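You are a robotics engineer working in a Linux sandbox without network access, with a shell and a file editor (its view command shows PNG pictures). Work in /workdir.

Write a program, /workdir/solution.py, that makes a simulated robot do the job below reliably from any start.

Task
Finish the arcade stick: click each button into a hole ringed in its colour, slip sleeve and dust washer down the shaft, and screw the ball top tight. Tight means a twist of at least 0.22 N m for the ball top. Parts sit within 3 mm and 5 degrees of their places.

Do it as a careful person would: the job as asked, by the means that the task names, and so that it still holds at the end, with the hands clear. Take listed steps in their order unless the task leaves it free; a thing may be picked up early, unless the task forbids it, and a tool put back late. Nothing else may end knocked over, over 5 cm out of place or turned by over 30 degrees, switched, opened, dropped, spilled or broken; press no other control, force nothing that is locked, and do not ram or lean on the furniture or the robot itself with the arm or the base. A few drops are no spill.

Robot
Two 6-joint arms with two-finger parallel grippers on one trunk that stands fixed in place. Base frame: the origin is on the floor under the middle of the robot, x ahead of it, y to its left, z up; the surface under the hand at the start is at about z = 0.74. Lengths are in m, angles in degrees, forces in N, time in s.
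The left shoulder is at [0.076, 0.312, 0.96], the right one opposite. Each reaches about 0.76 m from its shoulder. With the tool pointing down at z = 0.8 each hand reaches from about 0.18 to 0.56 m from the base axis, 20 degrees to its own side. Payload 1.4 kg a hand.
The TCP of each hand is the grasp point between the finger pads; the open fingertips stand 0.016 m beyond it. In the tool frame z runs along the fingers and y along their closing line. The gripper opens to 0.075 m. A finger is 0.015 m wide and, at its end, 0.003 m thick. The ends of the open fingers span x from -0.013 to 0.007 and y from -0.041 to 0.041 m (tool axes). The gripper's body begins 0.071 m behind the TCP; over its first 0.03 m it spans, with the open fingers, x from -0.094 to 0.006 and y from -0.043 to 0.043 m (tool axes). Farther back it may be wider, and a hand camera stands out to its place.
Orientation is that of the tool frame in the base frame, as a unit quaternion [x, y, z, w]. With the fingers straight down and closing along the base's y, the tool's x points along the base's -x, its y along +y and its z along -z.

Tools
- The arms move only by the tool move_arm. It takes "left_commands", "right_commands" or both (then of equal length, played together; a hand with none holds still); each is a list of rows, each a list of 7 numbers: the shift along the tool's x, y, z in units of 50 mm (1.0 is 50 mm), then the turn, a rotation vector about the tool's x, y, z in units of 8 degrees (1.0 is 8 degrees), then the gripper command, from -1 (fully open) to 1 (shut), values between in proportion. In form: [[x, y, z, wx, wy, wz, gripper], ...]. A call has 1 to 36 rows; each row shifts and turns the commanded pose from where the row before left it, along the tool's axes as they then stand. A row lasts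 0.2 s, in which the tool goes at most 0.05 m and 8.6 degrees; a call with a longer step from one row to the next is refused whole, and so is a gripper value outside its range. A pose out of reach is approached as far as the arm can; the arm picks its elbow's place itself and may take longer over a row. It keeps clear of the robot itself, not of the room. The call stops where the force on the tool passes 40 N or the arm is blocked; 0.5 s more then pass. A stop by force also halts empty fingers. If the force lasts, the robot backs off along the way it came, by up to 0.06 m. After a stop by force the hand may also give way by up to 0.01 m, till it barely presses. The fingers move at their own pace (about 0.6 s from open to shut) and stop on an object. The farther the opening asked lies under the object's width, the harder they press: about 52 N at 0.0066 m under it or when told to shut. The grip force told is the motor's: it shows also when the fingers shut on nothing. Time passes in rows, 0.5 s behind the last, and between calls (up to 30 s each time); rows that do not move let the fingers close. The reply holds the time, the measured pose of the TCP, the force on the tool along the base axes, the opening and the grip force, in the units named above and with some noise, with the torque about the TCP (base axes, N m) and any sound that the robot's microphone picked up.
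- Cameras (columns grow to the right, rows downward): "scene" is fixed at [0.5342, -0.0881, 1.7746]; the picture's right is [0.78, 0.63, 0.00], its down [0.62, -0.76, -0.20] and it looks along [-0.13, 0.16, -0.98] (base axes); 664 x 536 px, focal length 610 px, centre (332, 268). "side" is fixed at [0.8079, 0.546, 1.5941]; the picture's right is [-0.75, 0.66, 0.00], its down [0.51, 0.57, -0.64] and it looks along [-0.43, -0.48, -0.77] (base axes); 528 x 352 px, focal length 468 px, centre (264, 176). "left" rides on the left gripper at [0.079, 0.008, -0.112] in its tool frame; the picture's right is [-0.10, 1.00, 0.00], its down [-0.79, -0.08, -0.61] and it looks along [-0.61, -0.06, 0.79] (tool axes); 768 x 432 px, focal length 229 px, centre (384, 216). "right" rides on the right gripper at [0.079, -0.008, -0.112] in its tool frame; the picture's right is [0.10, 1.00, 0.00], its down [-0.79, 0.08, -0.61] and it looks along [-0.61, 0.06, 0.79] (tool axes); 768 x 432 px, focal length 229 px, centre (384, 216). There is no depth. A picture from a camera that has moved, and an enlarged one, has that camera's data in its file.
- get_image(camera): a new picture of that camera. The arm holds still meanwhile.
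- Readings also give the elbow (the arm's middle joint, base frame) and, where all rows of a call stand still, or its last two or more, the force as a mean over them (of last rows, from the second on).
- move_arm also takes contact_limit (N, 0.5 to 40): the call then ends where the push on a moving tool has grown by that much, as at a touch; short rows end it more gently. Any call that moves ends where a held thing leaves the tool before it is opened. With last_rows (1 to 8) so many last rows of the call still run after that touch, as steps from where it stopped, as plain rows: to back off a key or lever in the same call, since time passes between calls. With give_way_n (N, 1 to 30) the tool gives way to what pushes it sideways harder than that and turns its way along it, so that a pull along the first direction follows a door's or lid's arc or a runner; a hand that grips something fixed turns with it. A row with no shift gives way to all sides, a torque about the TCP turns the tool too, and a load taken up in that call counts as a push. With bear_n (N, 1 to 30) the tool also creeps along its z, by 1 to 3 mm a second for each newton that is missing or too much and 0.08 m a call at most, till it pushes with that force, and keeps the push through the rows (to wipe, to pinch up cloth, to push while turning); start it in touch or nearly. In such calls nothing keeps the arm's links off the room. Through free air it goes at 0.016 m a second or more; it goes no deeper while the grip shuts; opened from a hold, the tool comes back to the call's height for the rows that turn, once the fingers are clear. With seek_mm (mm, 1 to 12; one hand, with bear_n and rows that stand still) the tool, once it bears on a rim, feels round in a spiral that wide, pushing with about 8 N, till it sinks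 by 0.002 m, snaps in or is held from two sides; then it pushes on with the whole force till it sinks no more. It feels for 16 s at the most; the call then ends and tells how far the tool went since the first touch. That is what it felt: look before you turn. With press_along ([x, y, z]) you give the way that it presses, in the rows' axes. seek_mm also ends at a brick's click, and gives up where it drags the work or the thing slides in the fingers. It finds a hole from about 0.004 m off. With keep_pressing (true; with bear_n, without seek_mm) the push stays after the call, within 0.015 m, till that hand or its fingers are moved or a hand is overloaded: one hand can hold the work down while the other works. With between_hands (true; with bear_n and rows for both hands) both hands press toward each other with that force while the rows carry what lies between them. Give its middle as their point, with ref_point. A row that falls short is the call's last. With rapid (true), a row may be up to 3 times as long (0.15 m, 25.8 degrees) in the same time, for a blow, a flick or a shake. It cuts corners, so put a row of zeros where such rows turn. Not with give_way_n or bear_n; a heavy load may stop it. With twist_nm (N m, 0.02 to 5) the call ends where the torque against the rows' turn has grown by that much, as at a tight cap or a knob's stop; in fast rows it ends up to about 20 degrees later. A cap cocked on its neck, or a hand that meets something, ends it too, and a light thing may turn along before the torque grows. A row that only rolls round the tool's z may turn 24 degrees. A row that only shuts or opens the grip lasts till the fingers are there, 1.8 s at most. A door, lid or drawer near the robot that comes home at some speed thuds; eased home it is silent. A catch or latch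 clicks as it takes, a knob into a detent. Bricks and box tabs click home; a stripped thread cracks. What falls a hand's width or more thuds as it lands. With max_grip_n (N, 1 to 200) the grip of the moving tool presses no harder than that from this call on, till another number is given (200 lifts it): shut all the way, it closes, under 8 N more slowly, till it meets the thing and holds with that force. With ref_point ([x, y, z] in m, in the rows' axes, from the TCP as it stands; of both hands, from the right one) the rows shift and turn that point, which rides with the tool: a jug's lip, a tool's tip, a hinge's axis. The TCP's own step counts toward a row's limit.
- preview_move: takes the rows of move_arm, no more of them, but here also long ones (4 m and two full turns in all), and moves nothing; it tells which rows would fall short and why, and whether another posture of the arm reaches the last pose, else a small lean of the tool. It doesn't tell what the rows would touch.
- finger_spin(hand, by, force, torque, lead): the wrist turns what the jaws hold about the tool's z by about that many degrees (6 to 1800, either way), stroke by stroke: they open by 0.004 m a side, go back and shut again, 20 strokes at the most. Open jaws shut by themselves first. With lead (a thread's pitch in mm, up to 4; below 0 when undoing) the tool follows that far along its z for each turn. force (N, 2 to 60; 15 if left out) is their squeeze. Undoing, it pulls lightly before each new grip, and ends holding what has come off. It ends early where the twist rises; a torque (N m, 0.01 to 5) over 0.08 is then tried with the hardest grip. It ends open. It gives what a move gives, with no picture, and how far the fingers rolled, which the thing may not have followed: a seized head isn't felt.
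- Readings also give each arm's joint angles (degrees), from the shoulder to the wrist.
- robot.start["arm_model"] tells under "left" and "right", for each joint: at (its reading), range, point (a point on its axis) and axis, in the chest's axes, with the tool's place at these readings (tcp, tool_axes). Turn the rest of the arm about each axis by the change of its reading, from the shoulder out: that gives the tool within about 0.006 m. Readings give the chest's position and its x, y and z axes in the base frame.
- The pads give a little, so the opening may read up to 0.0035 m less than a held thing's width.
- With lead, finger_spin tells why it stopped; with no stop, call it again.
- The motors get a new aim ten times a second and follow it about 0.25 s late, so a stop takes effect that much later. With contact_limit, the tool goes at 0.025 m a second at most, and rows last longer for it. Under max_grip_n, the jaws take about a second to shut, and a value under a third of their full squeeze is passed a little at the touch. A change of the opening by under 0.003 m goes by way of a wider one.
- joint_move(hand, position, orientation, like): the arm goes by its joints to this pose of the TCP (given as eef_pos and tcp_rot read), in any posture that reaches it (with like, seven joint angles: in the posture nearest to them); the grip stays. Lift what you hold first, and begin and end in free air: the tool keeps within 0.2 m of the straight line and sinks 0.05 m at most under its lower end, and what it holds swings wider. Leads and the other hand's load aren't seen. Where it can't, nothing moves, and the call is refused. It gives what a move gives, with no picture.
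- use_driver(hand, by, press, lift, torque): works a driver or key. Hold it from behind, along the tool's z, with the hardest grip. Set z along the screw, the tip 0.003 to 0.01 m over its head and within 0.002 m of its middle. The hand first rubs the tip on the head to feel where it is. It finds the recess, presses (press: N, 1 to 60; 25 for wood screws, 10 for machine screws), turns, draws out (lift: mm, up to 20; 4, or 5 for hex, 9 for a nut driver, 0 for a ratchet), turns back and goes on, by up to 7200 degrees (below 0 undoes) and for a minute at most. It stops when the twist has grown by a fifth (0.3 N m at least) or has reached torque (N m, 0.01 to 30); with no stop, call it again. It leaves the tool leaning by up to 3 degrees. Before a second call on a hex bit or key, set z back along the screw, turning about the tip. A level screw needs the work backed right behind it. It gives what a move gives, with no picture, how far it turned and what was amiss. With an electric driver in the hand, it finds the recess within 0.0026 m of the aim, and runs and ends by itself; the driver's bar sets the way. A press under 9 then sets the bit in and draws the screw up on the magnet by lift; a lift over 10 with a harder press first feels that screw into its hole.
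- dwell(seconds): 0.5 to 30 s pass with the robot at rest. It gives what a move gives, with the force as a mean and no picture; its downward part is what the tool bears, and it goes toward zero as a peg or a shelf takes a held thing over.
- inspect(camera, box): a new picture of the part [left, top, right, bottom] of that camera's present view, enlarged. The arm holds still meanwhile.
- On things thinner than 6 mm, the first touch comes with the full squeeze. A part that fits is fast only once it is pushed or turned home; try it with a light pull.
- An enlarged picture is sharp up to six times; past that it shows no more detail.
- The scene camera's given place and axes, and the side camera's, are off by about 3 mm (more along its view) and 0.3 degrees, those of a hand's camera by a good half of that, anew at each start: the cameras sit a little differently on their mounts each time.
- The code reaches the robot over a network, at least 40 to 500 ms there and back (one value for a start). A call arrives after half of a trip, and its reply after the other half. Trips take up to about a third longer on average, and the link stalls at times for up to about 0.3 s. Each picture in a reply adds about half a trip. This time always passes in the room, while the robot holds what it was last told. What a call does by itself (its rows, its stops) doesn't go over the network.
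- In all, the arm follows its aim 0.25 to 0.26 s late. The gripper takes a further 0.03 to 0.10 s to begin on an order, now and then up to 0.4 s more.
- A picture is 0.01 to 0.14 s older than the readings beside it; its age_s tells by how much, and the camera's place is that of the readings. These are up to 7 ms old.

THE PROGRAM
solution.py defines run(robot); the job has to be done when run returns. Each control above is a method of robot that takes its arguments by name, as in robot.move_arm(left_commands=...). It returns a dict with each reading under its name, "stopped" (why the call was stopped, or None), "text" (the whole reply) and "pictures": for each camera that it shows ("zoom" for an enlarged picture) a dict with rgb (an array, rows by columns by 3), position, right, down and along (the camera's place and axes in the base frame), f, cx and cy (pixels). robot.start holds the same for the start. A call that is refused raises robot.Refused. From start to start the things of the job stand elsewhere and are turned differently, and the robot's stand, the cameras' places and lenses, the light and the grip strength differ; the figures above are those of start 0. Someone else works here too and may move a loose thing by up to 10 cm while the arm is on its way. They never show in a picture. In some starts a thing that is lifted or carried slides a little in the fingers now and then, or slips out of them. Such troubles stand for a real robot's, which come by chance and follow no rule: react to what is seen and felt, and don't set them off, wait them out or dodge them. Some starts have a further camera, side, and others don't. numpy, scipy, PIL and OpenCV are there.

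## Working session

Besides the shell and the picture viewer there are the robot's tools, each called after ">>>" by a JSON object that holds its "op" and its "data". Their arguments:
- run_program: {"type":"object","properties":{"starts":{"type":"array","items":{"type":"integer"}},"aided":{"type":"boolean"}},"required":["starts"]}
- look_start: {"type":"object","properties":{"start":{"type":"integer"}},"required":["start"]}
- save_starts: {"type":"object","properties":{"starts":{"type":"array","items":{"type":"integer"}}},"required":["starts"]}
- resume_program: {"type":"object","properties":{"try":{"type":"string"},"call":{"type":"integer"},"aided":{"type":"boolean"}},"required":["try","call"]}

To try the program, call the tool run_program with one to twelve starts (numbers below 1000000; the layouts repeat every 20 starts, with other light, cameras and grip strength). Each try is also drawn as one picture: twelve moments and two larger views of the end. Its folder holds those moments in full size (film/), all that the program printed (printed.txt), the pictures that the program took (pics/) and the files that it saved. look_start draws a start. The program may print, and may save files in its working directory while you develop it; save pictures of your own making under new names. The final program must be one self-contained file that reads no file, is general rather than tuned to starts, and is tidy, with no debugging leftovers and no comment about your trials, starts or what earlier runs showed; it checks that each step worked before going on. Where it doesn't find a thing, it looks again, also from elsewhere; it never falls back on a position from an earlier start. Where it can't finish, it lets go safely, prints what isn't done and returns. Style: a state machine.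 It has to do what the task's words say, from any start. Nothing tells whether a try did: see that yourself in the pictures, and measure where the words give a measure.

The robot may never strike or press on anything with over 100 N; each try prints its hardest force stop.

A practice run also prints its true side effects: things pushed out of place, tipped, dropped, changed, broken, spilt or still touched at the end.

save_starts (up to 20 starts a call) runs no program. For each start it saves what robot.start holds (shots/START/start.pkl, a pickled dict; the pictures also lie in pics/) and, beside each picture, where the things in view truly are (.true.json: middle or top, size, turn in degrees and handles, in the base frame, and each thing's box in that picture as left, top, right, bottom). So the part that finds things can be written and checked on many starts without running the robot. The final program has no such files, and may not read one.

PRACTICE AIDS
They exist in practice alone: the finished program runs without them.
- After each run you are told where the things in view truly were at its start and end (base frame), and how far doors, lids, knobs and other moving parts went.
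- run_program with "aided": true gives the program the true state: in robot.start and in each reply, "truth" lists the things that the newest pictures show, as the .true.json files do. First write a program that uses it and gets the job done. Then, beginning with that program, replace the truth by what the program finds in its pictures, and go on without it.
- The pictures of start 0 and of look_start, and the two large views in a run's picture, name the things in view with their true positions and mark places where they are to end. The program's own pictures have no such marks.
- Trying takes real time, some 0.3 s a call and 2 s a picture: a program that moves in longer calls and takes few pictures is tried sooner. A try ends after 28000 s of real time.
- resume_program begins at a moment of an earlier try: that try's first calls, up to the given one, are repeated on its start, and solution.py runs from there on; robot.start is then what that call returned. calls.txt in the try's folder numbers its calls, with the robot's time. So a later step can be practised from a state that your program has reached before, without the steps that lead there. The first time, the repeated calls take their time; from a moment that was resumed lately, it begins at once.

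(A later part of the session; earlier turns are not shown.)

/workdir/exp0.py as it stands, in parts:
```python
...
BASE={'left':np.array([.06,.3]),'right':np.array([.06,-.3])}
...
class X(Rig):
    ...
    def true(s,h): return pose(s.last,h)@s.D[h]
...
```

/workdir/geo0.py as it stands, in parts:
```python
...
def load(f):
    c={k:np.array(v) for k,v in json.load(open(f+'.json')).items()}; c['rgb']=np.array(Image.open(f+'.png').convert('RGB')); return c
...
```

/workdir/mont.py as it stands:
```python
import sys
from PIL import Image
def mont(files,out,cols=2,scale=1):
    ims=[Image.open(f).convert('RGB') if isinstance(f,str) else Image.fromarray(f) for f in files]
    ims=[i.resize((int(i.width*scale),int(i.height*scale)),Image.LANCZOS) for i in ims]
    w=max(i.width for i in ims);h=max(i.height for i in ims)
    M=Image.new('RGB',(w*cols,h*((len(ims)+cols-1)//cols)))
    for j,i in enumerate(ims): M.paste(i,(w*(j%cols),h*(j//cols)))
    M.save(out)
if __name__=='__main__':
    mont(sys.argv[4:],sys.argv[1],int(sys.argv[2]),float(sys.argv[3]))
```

```bash
cd /workdir; cat runs/007_start8/printed.txt | grep -v '^$' | head -150; ls runs/007_start8 runs/007_start8/pics | head -200 | tr '\n' ' '
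```

```text
2 l  err (0.3 1.4 -0.6) 0.3 F (0.7 0.2 -0.5) w 74.9 0.0  
4 r  err (0.5 -0.2 2.7) 0.7 F (-0.2 -0.8 0.4) w 75.1 0.0  
6 r  err (0.4 -0.0 2.2) 0.5 F (-0.9 -0.9 0.0) w 75.1 0.0  
9 r  err (0.9 -0.1 1.4) 0.6 F (0.3 -0.9 0.2) w 20.0 0.0  
calib right [-1.66  1.02  0.03  1.69] [-0.01  0.11  0.01 -0.05 -0.01  0.04  0.01 -0.1 ]
11 r  err (1.1 -0.1 -1.2) 0.2 F (1.4 0.7 0.4) w 20.0 0.1  
13 r  err (-0.2 -0.5 -0.5) 0.6 F (2.6 0.2 0.2) w 47.3 0.0  
15 r  err (1.3 1.1 1.3) 0.3 F (-2.0 -1.4 0.5) w 47.3 0.1  
   servo n 243 [0.9 0.3 4.1] [0.  0.1 0.3]
16 r nudge err (0.9 0.7 1.3) 0.4 F (-2.8 -0.9 1.0) w 47.3 0.1  
   servo n 223 [ 0.3 -0.8  0.8] [-0.1  0.5  0.6]
19 r  err (1.1 0.1 2.0) 0.2 F (0.5 -0.3 0.3) w 47.3 0.1  
   servo n 124 [ 0.9 -1.1  1.4] [-0.   0.4  0.5]
21 r nudge err (1.7 0.1 1.3) 0.2 F (0.2 -0.4 1.1) w 47.3 0.1  
   servo n 106 [ 0.7 -0.3 -0.2] [0.  0.4 0.5]
23 r grip err (1.3 -0.3 0.9) 0.3 F (-0.2 -0.2 0.6) w 32.1 54.2  
26 r lift err (-1.0 -0.8 -2.9) 0.3 F (-1.2 -0.8 -1.7) w 32.1 54.0  
inhand [-0.3  0.7  9.4] [-0.1  0.5  9.2]
29 r  err (-0.3 -1.4 0.7) 0.6 F (-2.6 -2.3 0.0) w 32.1 53.5  
31 r  err (1.0 -0.9 1.8) 0.4 F (-0.4 0.6 0.9) w 32.1 54.2  
   servo n 512 [ 0.9 -0.8  3.2] [-0.2 -0.2 -0.4]
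32 r nudge err (2.0 -1.0 2.4) 0.5 F (1.2 -0.4 0.2) w 32.1 53.8  
   servo n 521 [ 1.1 -0.4  1.5] [-0.1 -0.3 -0.3]
34 r nudge err (2.3 -1.1 2.6) 0.4 F (2.2 1.3 0.5) w 32.1 54.0  
   servo n 511 [ 0.5 -0.7 -0.2] [-0.2 -0.2 -0.3]
35 r nudge err (2.5 -1.9 2.0) 0.4 F (0.6 0.2 -0.2) w 32.1 53.5  
   servo n 513 [ 0.4 -0.7 -0.2] [-0.2 -0.2 -0.3]
37 r nudge err (1.7 -1.2 1.7) 0.4 F (0.0 -0.4 0.6) w 32.1 54.5  
   servo n 519 [-0.6  0.5 -0.3] [-0.1 -0.2 -0.2]
38 r nudge err (1.4 -1.1 1.4) 0.4 F (0.6 -0.6 0.3) w 32.1 54.0  
   servo n 516 [-0.6  0.5 -0.3] [-0.2 -0.2 -0.1]
40 r nudge err (0.9 -0.9 1.1) 0.4 F (-0.3 0.8 -0.5) w 32.1 53.9  
   servo n 509 [-0.6  0.4 -0.4] [-0.1 -0.2 -0.1]
41 r nudge err (0.8 -1.0 1.2) 0.4 F (-0.7 -0.5 -1.8) w 32.1 54.2  
   servo n 509 [-0.6  0.5 -0.3] [-0.1 -0.2 -0.1]
43 r down err (1.5 -0.8 3.3) 0.4 F (-0.1 0.5 0.1) w 32.1 54.0  
   foot [0.1 0.9 1. ] 512
45 r down err (1.3 -0.5 3.7) 0.4 F (0.5 0.4 -0.8) w 32.1 54.6  
   foot [-0.   0.8 -2.3] 529
47 r down err (1.8 -0.0 3.2) 0.6 F (0.3 -0.1 0.2) w 32.1 53.5  
   foot [ 0.8  1.3 -6.8] 511
49 r down err (1.6 -0.1 2.6) 0.6 F (-0.1 -1.0 -0.1) w 32.1 54.1  
   foot [  0.8   1.3 -11.1] 515
52 r open err (0.9 0.1 1.6) 0.6 F (-0.6 -0.4 -0.3) w 38.9 0.1  
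54 r up err (-0.6 -0.9 -4.8) 0.6 F (-2.7 -3.2 -0.3) w 38.9 0.1  
56 r  err (-0.2 -1.0 -4.1) 0.5 F (0.8 -0.1 -0.2) w 0.1 41.5  
57 r  err (-1.0 -0.1 -0.2) 0.2 F (-2.1 -2.9 0.1) w 0.1 41.6  
   servo n 565 [-1.1 -0.3 -0.4] [-0.  -0.1  0.1]
59 r press err (1.1 0.4 2.5) 0.4 F (0.3 0.5 -0.3) w 0.1 41.6  
   tip [ 0.9  1.3 20.5] 558
60 r press err (1.1 0.4 1.9) 0.3 F (-0.2 -1.5 0.2) w 0.1 42.3  
   tip [ 0.7  1.1 16. ] 552
62 r press err (0.4 0.2 2.4) 0.3 F (-0.1 0.4 1.0) w 0.1 42.3  
   tip [ 0.3  0.8 11.8] 554
64 r press err (0.4 1.1 4.8) 0.5 F (-0.8 0.0 3.0) w 0.1 41.5  
   tip [0.7 1.2 9.2] 554
66 r press err (0.6 0.4 8.6) 0.6 F (0.3 -0.2 3.6) w 0.1 42.0  ['heard: snap']
   tip [0.3 1.1 8.1] 548
67 r press err (0.8 0.2 13.3) 0.6 F (-0.7 -1.0 7.1) w 0.1 41.8  
   tip [0.4 1.1 8. ] 551
69 r press err (0.9 0.2 18.0) 0.6 F (-1.7 -1.1 9.0) w 0.1 41.7  
   tip [0.4 1.1 7.9] 548
70 r press err (0.7 0.3 22.5) 0.7 F (-4.2 -3.0 12.2) w 0.1 41.9  
   tip [0.4 1.1 7.7] 554
72 r up err (-3.8 -2.8 -4.4) 0.7 F (0.0 0.7 -1.8) w 0.1 41.4  
75 r  err (-1.0 0.7 -2.1) 0.4 F (3.6 1.2 0.4) w 47.3 0.0  
76 r  err (1.4 0.7 1.4) 0.3 F (-0.8 -0.4 1.6) w 47.3 0.1  
   servo n 385 [3.2 0.7 4.1] [ 0.4 -0.3 -0.1]
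78 r nudge err (0.1 -0.1 0.9) 0.1 F (-0.4 0.4 1.0) w 47.3 0.0  
   servo n 380 [-0.9 -0.4  0. ] [ 0.3 -0.  -0.2]
80 r  err (0.9 0.4 2.2) 0.4 F (0.4 1.0 2.2) w 47.3 0.1  
   servo n 332 [ 0.  -0.7  1.4] [ 0.4 -0.4 -0.1]
82 r nudge err (1.1 -0.6 2.3) 0.4 F (0.6 -0.6 0.6) w 47.3 0.0  
   servo n 329 [ 0.3 -0.8  0.8] [ 0.4 -0.4 -0. ]
84 r grip err (1.0 -0.5 2.2) 0.4 F (-0.1 1.0 1.5) w 31.8 53.6  
86 r lift err (-2.0 -1.2 -3.6) 0.4 F (0.6 1.0 0.0) w 31.8 54.0  
inhand [-0.1  0.8 11. ] [-0.1  0.3 12.6]
90 r  err (-0.1 -1.1 0.0) 0.6 F (-4.0 -2.8 -0.8) w 31.8 54.3  
91 r  err (1.1 -0.7 3.4) 0.4 F (0.0 -0.7 0.4) w 31.8 53.8  
   servo n 422 [ 1.2 -0.7  4.7] [ 0.1 -0.2 -0.4]
92 r nudge err (1.7 -0.7 2.4) 0.3 F (-0.3 -1.6 0.5) w 31.8 53.6  
   servo n 422 [ 1.2 -0.6 -0.2] [ 0.  -0.  -0.3]
94 r nudge err (1.8 -1.8 1.3) 0.3 F (0.5 0.9 0.6) w 31.8 54.6  
   servo n 426 [ 0.3 -1.2 -1.3] [-0.1  0.1 -0.4]
95 r nudge err (1.4 -2.1 0.2) 0.2 F (0.2 -0.5 -0.3) w 31.8 54.3  
   servo n 428 [-0.2 -0.7 -1.4] [ 0.  -0.  -0.3]
97 r nudge err (1.0 -2.2 -0.7) 0.2 F (-0.6 -0.9 -0.2) w 31.8 53.7  
   servo n 422 [-0.5 -0.3 -1.3] [-0.  -0.  -0.2]
99 r down err (1.4 -2.0 1.6) 0.2 F (1.1 1.1 0.3) w 31.8 53.9  
   foot [-0.5  2.2  0.2] 433
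101 r down err (0.2 -1.4 2.7) 0.1 F (0.4 0.4 0.6) w 31.8 53.8  
   foot [-1.2  2.4 -2.4] 427
103 r down err (0.4 -1.3 6.5) 0.2 F (0.7 0.3 3.5) w 31.8 54.3  
   foot [-1.1  2.6 -2.4] 422
105 r down err (0.6 -1.0 10.3) 0.2 F (0.7 -0.4 5.2) w 31.8 53.7  
   foot [-0.9  2.9 -2.4] 424
107 r open err (0.8 -1.5 6.2) 0.4 F (0.4 -0.1 1.2) w 39.2 0.2  
110 r up err (-1.0 -3.3 -4.4) 0.7 F (-0.8 -0.2 -0.9) w 38.7 0.1  
112 r  err (-0.6 -2.8 -3.5) 0.6 F (-0.7 -0.5 0.0) w 0.0 41.6  
112 r  err (-1.9 -1.5 2.3) 0.1 F (-2.9 -1.7 -0.5) w 0.0 41.2  
   servo n 402 [-3.4  0.5  2.7] [ 0.1 -0.2  0.3]
114 r nudge err (-3.2 -0.2 3.7) 0.2 F (-1.0 -0.4 0.4) w 0.0 41.2  
   servo n 404 [-1.9  1.8  1.7] [0.1 0.3 0.3]
115 r nudge err (-2.8 1.5 4.7) 0.3 F (-0.2 -1.1 1.2) w 0.0 41.4  
   servo n 404 [-0.1  2.   1.1] [0.4 0.1 0.2]
117 r nudge err (-1.6 3.4 5.5) 0.7 F (-1.2 0.7 1.8) w 0.0 41.6  
   servo n 392 [0.8 2.7 0.7] [ 0.5 -0.   0.3]
118 r nudge err (-0.9 5.5 5.8) 1.1 F (1.3 2.0 2.3) w 0.0 41.4  
   servo n 391 [0.7 2.8 0.6] [ 1.1 -0.3  0.4]
120 r nudge err (-0.6 7.2 6.1) 1.9 F (-1.7 0.8 1.3) w 0.0 41.5  
   servo n 383 [0.6 2.3 1. ] [ 1.1 -0.3  0.4]
121 r nudge err (-0.7 7.6 7.3) 2.4 F (-0.9 -0.1 1.8) w 0.0 41.3  
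   servo n 401 [0.3 1.  0.8] [0.4 0.1 0.3]
123 r press err (-0.3 7.8 11.9) 2.5 F (-0.9 1.5 2.2) w 0.0 41.5  
   tip [ 0.5  1.2 25.1] 398
125 r press err (0.4 9.0 16.0) 2.5 F (-2.9 -0.3 3.9) w 0.0 41.6  
   tip [ 1.1  2.5 24.6] 390
126 r press err (0.7 10.2 20.4) 2.8 F (-2.1 1.4 4.1) w 0.0 40.9  
   tip [ 1.3  3.8 24. ] 393
128 r press err (4.0 15.1 22.8) 4.2 F (-0.9 0.4 4.3) w 0.0 41.5  
   tip [ 4.5  9.4 22. ] 368
130 r press err (12.2 18.9 20.2) 5.6 F (0.2 1.5 2.7) w 0.0 41.7  
   tip [13.5 14.2 13.5] 326
132 r press err (15.2 19.4 21.5) 6.2 F (4.2 4.5 2.7) w 0.0 41.0  
   tip [16.6 14.9  8.8] 325
133 r press err (15.7 19.8 23.2) 6.5 F (0.6 1.2 3.2) w 0.0 41.4  
   tip [17.4 15.2  6.5] 313
135 r press err (17.1 21.0 25.8) 6.7 F (-0.1 0.8 4.6) w 0.0 42.0  
   tip [18.7 16.4  4. ] 314
137 r up err (2.2 2.2 -1.3) 1.0 F (3.8 2.7 -1.3) w 0.0 41.6  
140 r  err (-1.3 0.8 -0.3) 0.3 F (1.8 0.4 0.7) w 47.0 0.2  
141 r  err (-0.6 1.1 1.5) 0.3 F (-1.4 -0.8 0.5) w 47.0 0.1  
   servo n 351 [ 0.6 -0.8  6.7] [ 0.4 -0.8 -0.1]
143 r nudge err (-2.2 0.5 0.1) 0.2 F (-1.8 -0.6 -0.3) w 47.0 0.0  
   servo n 327 [-1.4 -0.3 -0.2] [ 0.4  0.3 -0.3]
145 r  err (-0.7 0.1 0.2) 0.3 F (1.0 0.5 0.6) w 47.0 0.0  
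   servo n 313 [-0.2 -1.1  0.4] [ 0.2 -0.2  0. ]
147 r nudge err (-0.7 -0.0 -0.0) 0.3 F (0.3 0.6 0.8) w 47.0 0.1  
   servo n 309 [-0.2 -1.  -0.3] [ 0.2 -0.4 -0.1]
149 r grip err (-0.8 -0.4 -0.8) 0.3 F (-0.1 -1.6 -0.2) w 31.5 53.9  
152 r lift err (-2.8 -1.1 -3.3) 0.4 F (0.8 0.9 -1.1) w 31.5 53.4  
inhand [-0.4 -0.5  7.7] [-0.   0.2  9.8]
155 r  err (-5.7 -14.1 2.1) 2.2 F (-5.3 -5.6 1.5) w 31.5 53.5  
157 r  err (-5.9 -19.6 7.8) 3.7 F (-2.9 -4.3 5.1) w 31.5 53.4  
   servo n 485 [ -5.6 -20.4   8.6] [-3.5  1.  -1.2]
158 r nudge err (-11.0 -36.9 10.4) 7.0 F (-3.5 -7.7 4.9) w 31.5 54.0  
   servo n 485 [ -6.3 -21.8   5.4] [-3.9  1.3 -0.9]
160 r nudge err (-17.7 -54.3 7.1) 11.2 F (-6.1 -11.2 9.0) w 31.5 53.9  
   servo n 480 [ -8.  -23.1  -2.2] [-4.5  2.4 -1. ]
161 r nudge err (-23.6 -71.5 5.2) 15.1 F (-6.3 -14.3 12.9) w 31.5 54.3  
runs/007_start8: calls.txt film film.png log.pkl pics printed.txt solution.py  runs/007_start8/pics: 000_left.json 000_left.png 000_right.json 000_right.png 000_scene.json 000_scene.png 000_side.json 000_side.png 005_zoom.json 005_zoom.png 007_zoom.json 007_zoom.png 009_right.json 009_right.png 013_right.json 013_right.png 015_right.json 015_right.png 017_zoom.json 017_zoom.png 019_right.json 019_right.png 021_right.json 021_right.png 024_right.json 024_right.png 025_zoom.json 025_zoom.png 027_right.json 027_right.png 028_zoom.json 028_zoom.png 031_right.json 031_right.png 033_right.json 033_right.png 035_right.json 035_right.png 037_right.json 037_right.png 040_right.json 040_right.png 042_right.json 042_right.png 044_right.json 044_right.png 046_right.json 046_right.png 049_right.json 049_right.png 050_zoom.json 050_zoom.png 052_right.json 052_right.png 054_right.json 054_right.png 057_right.json 057_right.png 059_right.json 059_right.png 060_zoom.json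 060_zoom.png 062_right.json 062_right.png 063_zoom.json 063_zoom.png 068_right.json 068_right.png 069_zoom.json 069_zoom.png 072_right.json 072_right.png 074_right.json 074_right.png 076_right.json 076_right.png 079_right.json 079_right.png 081_right.json 081_right.png 083_right.json 083_right.png 085_right.json 085_right.png 088_right.json 088_right.png 089_zoom.json 089_zoom.png 091_right.json 091_right.png 095_right.json 095_right.png 097_right.json 097_right.png 098_zoom.json 098_zoom.png 100_right.json 100_right.png 103_right.json 103_right.png 105_right.json 105_right.png 106_zoom.json 106_zoom.png 109_right.json 109_right.png 110_zoom.json 110_zoom.png 112_right.json 112_right.png 114_right.json 114_right.png 117_right.json 117_right.png 119_right.json 119_right.png 121_right.json 121_right.png 123_right.json 123_right.png 124_zoom.json 124_zoom.png 127_right.json 127_right.png 129_right.json 129_right.png 132_right.json 132_right.png 134_right.json 134_right.png 135_zoom.json 135_zoom.png 137_right.json 137_right.png 138_zoom.json 138_zoom.png 143_right.json 143_right.png 145_right.json 145_right.png 147_right.json 147_right.png 150_right.json 150_right.png 152_right.json 152_right.png 154_right.json 154_right.png 156_right.json 156_right.png 157_zoom.json 157_zoom.png 160_right.json 160_right.png 162_right.json 162_right.png 164_right.json 164_right.png 166_right.json 166_right.png 169_right.json 169_right.png 171_right.json 171_right.png 173_right.json 173_right.png 175_right.json 175_right.png 176_zoom.json 176_zoom.png 179_right.json 179_right.png 182_right.json 182_right.png 185_right.json 185_right.png 186_zoom.json 186_zoom.png 188_right.json 188_right.png 190_right.json 190_right.png 192_right.json 192_right.png 193_zoom.json 193_zoom.png 196_right.json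 196_right.png 197_zoom.json 197_zoom.png 
```

View /workdir/start0/pics/000_scene.png

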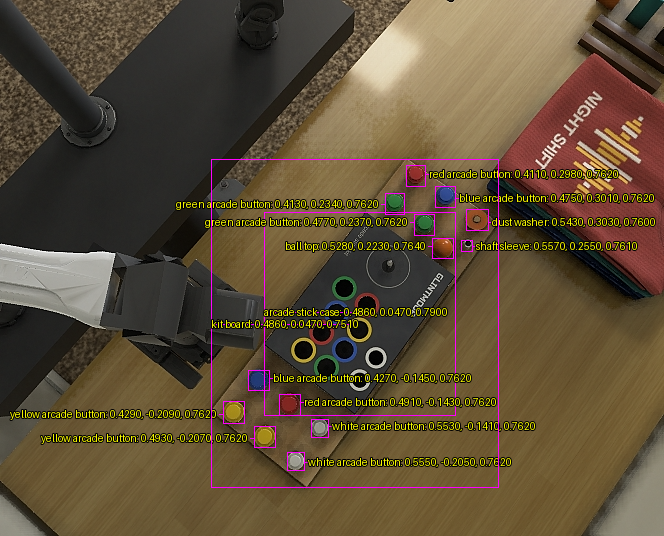

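View /workdir/runs/007_start8/film.png

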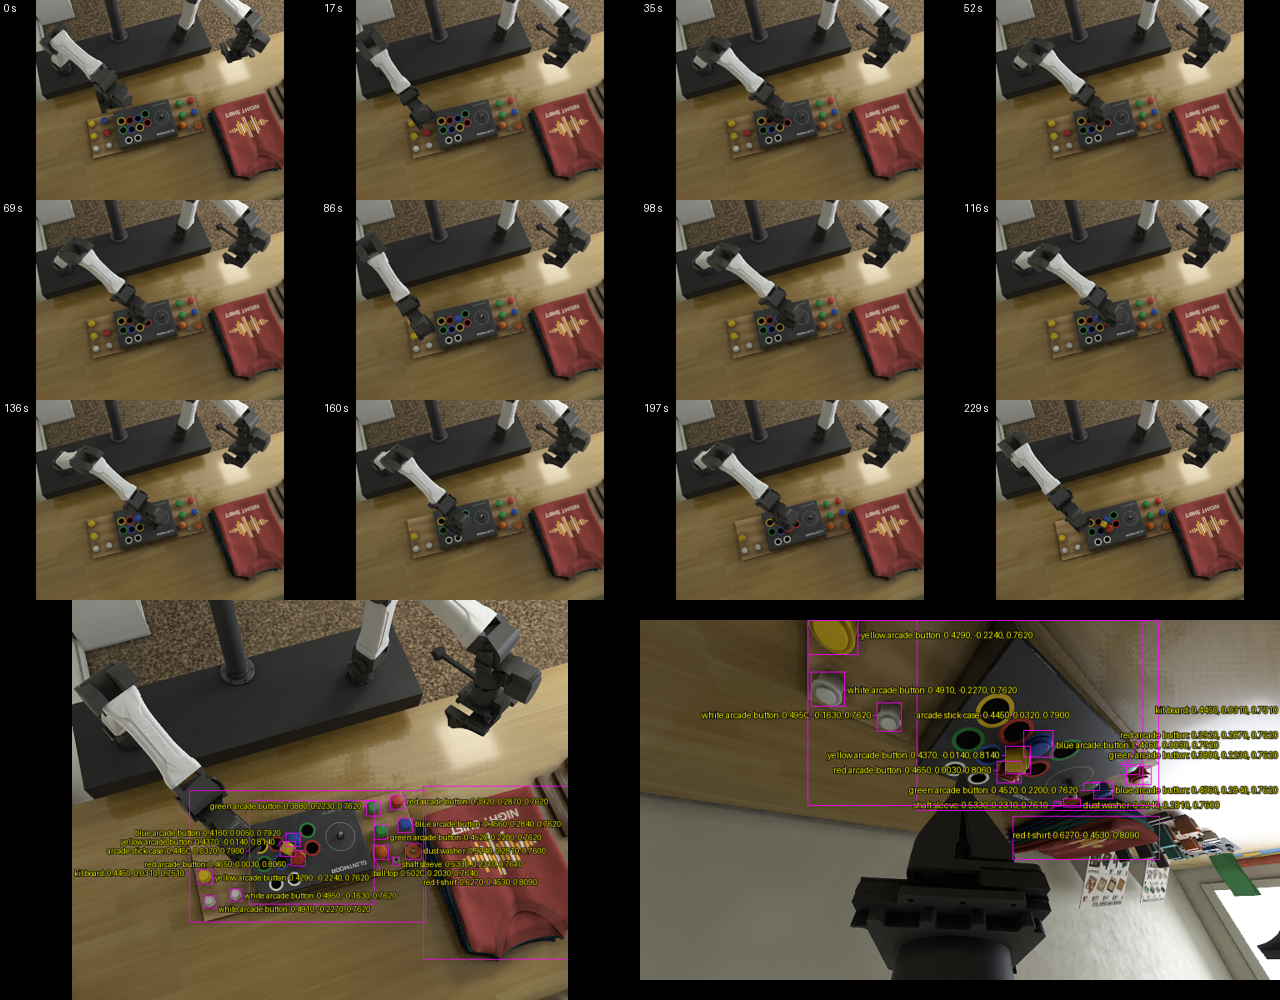

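```bash
cd /workdir; d=runs/007_start8/pics; python mont.py /tmp/a.png 3 0.66 $d/017_zoom.png $d/025_zoom.png $d/028_zoom.png $d/050_zoom.png $d/060_zoom.png $d/063_zoom.png $d/069_zoom.png $d/089_zoom.png $d/098_zoom.png $d/110_zoom.png $d/124_zoom.png $d/135_zoom.png; python mont.py /tmp/b.png 2 1 $d/009_right.png $d/019_right.png $d/049_right.png $d/068_right.png
```

```text
(no output)
```

View /tmp/a.png

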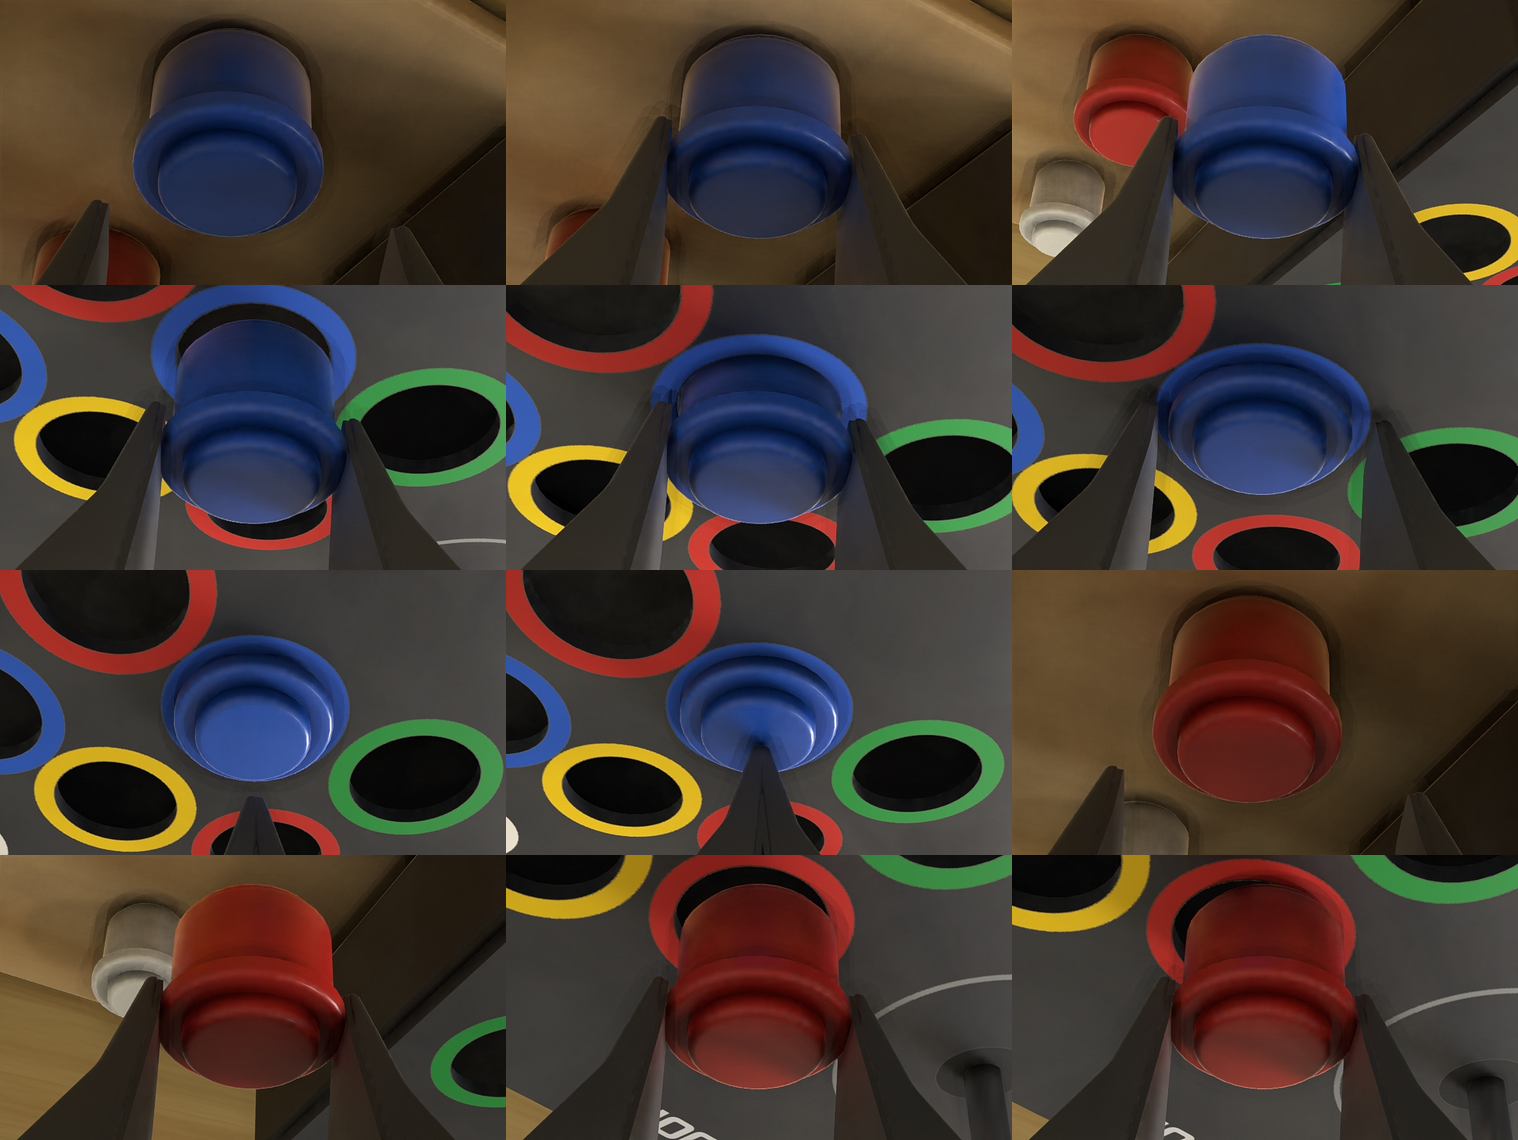

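View /tmp/b.png

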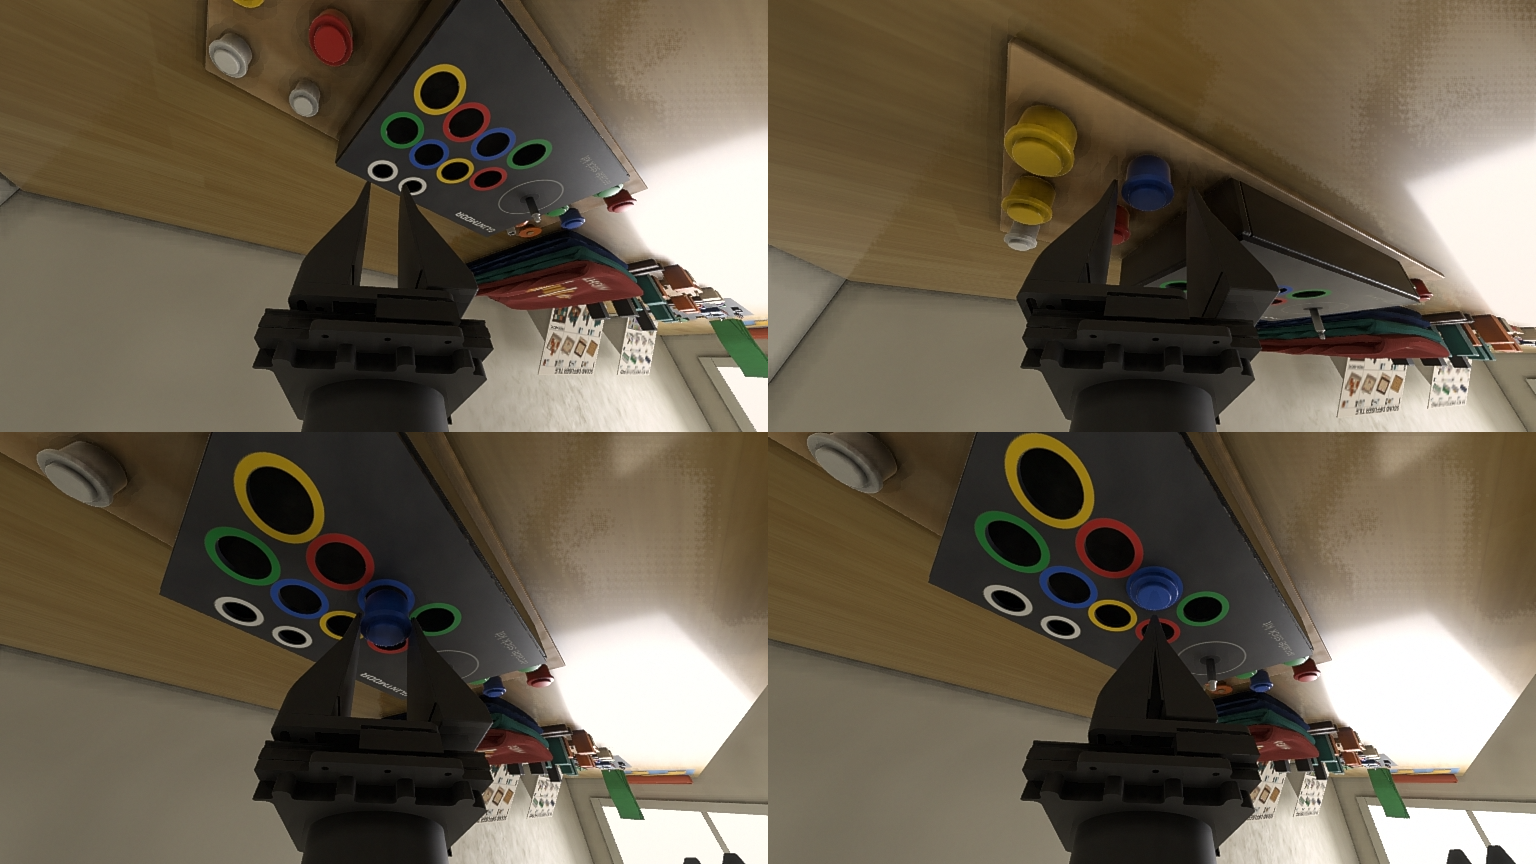

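```bash
cd /workdir; cat > t5.py <<'E'
from exp0 import *
import json,glob
def elbow(p,lean,h):
    d=np.linalg.norm(p[:2]-BASE[h]);L=np.radians(lean)
    r=d-.24*np.sin(L)+.044*np.cos(L)-.02;z=p[2]+.24*np.cos(L)+.044*np.sin(L)-.96
    c=(r*r+z*z-.264**2-.252**2)/(2*.264*.252);return np.degrees(np.arccos(np.clip(c,-1,1)))
def need(p,h,e=48):
    for l in range(-10,60):
        if elbow(p,l,h)>=e: return l
    return 99
for s in range(20):
    t=json.load(open(f'shots/{s}/pics/000_scene.true.json'))
    t=t if isinstance(t,list) else t.get('things',t)
    c=[x for x in t if x['name']=='arcade stick case']
    if not c: print(s,'nocase');continue
    c=c[0];C=T(rv([0,0,np.radians(c['yaw']+90)]),[*c['centre'][:2],.798])
    f=lambda x,y,z,h:need(app(C,np.array([x,y,z])/1000),h)
    print(s,np.round(C[:2,3],3),round(c['yaw']+90,1),'Lgreenfar',f(12,-112,45,'left'),'Rgreenpick',f(-66,190,-15,'right'),'Lred',f(4,8,45,'left'),'Lblue',f(-28,-32,45,'left'),'Rwhite',f(66,-52,45,'right'),'Ryel',f(18,-32,45,'right'),'Lshaft',f(-6,80,70,'left'),'Rshaft',f(-6,80,70,'right'),'Lsleeve',f(78,205,-15,'left'),'Rwh',f(60,-190,-15,'right'))
E
python t5.py; python - <<'E'
import pickle
s=pickle.load(open('/workdir/shots/2/start.pkl','rb'))
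print(s['arm_model']['left']); print(s['text']); print({k:v for k,v in s['pictures']['left'].items() if k!='rgb'})
E
```

```text
0 [0.486 0.047] 2.0 Lgreenfar 34 Rgreenpick 49 Lred 16 Lblue 15 Rwhite 34 Ryel 27 Lshaft 7 Rshaft 41 Lsleeve 14 Rwh 18
1 [0.455 0.077] 2.0 Lgreenfar 24 Rgreenpick 51 Lred 6 Lblue 5 Rwhite 32 Ryel 26 Lshaft -3 Rshaft 41 Lsleeve 6 Rwh 14
2 [ 0.481 -0.025] 2.0 Lgreenfar 44 Rgreenpick 33 Lred 24 Lblue 24 Rwhite 26 Ryel 18 Lshaft 14 Rshaft 29 Lsleeve 15 Rwh 13
3 [0.433 0.048] 2.0 Lgreenfar 24 Rgreenpick 41 Lred 5 Lblue 5 Rwhite 24 Ryel 18 Lshaft -5 Rshaft 33 Lsleeve 1 Rwh 6
4 [ 0.379 -0.006] 2.0 Lgreenfar 25 Rgreenpick 24 Lred 3 Lblue 5 Rwhite 7 Ryel 0 Lshaft -10 Rshaft 15 Lsleeve -10 Rwh -10
5 [0.44  0.033] -3.0 Lgreenfar 26 Rgreenpick 42 Lred 8 Lblue 7 Rwhite 22 Ryel 16 Lshaft 0 Rshaft 32 Lsleeve 8 Rwh 3
6 [0.373 0.005] 0.0 Lgreenfar 22 Rgreenpick 26 Lred 0 Lblue 1 Rwhite 7 Ryel 0 Lshaft -10 Rshaft 17 Lsleeve -10 Rwh -10
7 [ 0.392 -0.012] 3.0 Lgreenfar 28 Rgreenpick 23 Lred 6 Lblue 8 Rwhite 9 Ryel 2 Lshaft -6 Rshaft 16 Lsleeve -7 Rwh -7
8 [ 0.426 -0.006] -4.0 Lgreenfar 30 Rgreenpick 33 Lred 11 Lblue 11 Rwhite 15 Ryel 8 Lshaft 2 Rshaft 24 Lsleeve 7 Rwh -4
9 [0.395 0.04 ] 6.0 Lgreenfar 20 Rgreenpick 32 Lred -2 Lblue 0 Rwhite 17 Ryel 10 Lshaft -10 Rshaft 25 Lsleeve -10 Rwh 1
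10 [0.434 0.055] 7.0 Lgreenfar 25 Rgreenpick 40 Lred 4 Lblue 5 Rwhite 27 Ryel 20 Lshaft -7 Rshaft 33 Lsleeve -3 Rwh 11
11 [ 0.424 -0.055] -1.0 Lgreenfar 40 Rgreenpick 21 Lred 18 Lblue 20 Rwhite 10 Ryel 2 Lshaft 8 Rshaft 15 Lsleeve 7 Rwh -4
12 [0.486 0.091] 3.0 Lgreenfar 28 Rgreenpick 99 Lred 11 Lblue 9 Rwhite 40 Ryel 34 Lshaft 3 Rshaft 48 Lsleeve 12 Rwh 22
13 [0.441 0.099] -6.0 Lgreenfar 15 Rgreenpick 99 Lred 1 Lblue -3 Rwhite 30 Ryel 26 Lshaft -5 Rshaft 45 Lsleeve 9 Rwh 6
14 [0.441 0.009] 1.0 Lgreenfar 32 Rgreenpick 35 Lred 12 Lblue 12 Rwhite 21 Ryel 14 Lshaft 2 Rshaft 27 Lsleeve 5 Rwh 5
15 [ 0.484 -0.049] 5.0 Lgreenfar 50 Rgreenpick 26 Lred 28 Lblue 29 Rwhite 25 Ryel 16 Lshaft 17 Rshaft 25 Lsleeve 15 Rwh 15
16 [0.45 0.06] -2.0 Lgreenfar 24 Rgreenpick 50 Lred 7 Lblue 5 Rwhite 28 Ryel 22 Lshaft -1 Rshaft 38 Lsleeve 9 Rwh 8
17 [0.439 0.007] 0.0 Lgreenfar 31 Rgreenpick 35 Lred 12 Lblue 12 Rwhite 20 Ryel 13 Lshaft 2 Rshaft 27 Lsleeve 6 Rwh 3
18 [ 0.369 -0.021] 1.0 Lgreenfar 26 Rgreenpick 20 Lred 3 Lblue 6 Rwhite 3 Ryel -5 Lshaft -10 Rshaft 11 Lsleeve -10 Rwh -10
19 [0.412 0.06 ] -3.0 Lgreenfar 17 Rgreenpick 45 Lred -1 Lblue -2 Rwhite 20 Ryel 15 Lshaft -10 Rshaft 33 Lsleeve 0 Rwh -1
{'at': [-30.95, 5.17, 0.0, 98.88, 75.58, 90.65, -30.73], 'range': [[-148.0, 173.0], [-88.0, 118.0], [0.0, 0.0], [2.0, 175.0], [-88.0, 88.0], [2.0, 178.0], [-118.0, 118.0]], 'point': [[0.06, 0.3, -0.0409], [0.0772, 0.3103, 0.0], [0.0772, 0.3103, 0.0], [0.0976, 0.3225, 0.2629], [0.3139, 0.4522, 0.2617], [0.3482, 0.4728, 0.1879], [0.3143, 0.453, 0.1524]], 'axis': [[0.0, 0.0, -1.0], [-0.5143, 0.8576, 0.0], [0.0, 0.0, 0.0], [-0.5143, 0.8576, 0.0], [-0.5143, 0.8576, 0.0], [0.8576, 0.5143, 0.0065], [0.0003, -0.0131, 0.9999]], 'slides': [False, False, False, False, False, False, False], 'tcp': [0.2703, 0.4545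, 0.0214], 'tool_axes': [[-1.0, -0.0038, 0.0002], [-0.0038, 0.9999, 0.0131], [-0.0003, 0.0131, -0.9999]]}
time: 0.0
left_eef_pos: [0.2703, 0.4545, 0.9813]
left_tcp_rot: [-0.002, 1.0, 0.006, 0.0]
left_contact_force: [-0.2, 0.5, -0.1]
left_torque: [0.01, -0.01, -0.04]
left_grip_width: 0.0751
left_finger_force: 0.0
left_joint angles: [-30.9, 5.2, 0.0, 98.9, 75.6, 90.7, -30.7]
left_elbow: [0.0998, 0.3211, 1.2225]
right_eef_pos: [0.2547, -0.4739, 1.0276]
right_tcp_rot: [0.0, 1.0, -0.008, 0.0]
right_contact_force: [0.0, -0.4, -0.3]
right_torque: [0.02, 0.0, -0.01]
right_grip_width: 0.075
right_finger_force: 0.1
right_joint angles: [-35.7, 5.4, 0.0, 88.0, 86.0, 90.7, -35.6]
right_elbow: [0.0979, -0.3257, 1.2232]
chest position: [-0.0, -0.0001, 0.9598]
chest axes: [[1.0, 0.0, 0.0], [0.0, 1.0, 0.0], [0.0, 0.0, 1.0]]
{'position': array([0.1915, 0.4608, 1.0934]), 'right': array([0.0948, 0.9954, 0.0132]), 'down': array([ 0.788 , -0.0832,  0.6102]), 'along': array([ 0.6084, -0.0475, -0.7922]), 'f': 229.3, 'cx': 384.0, 'cy': 216.0, 'age_s': 0.045}
```

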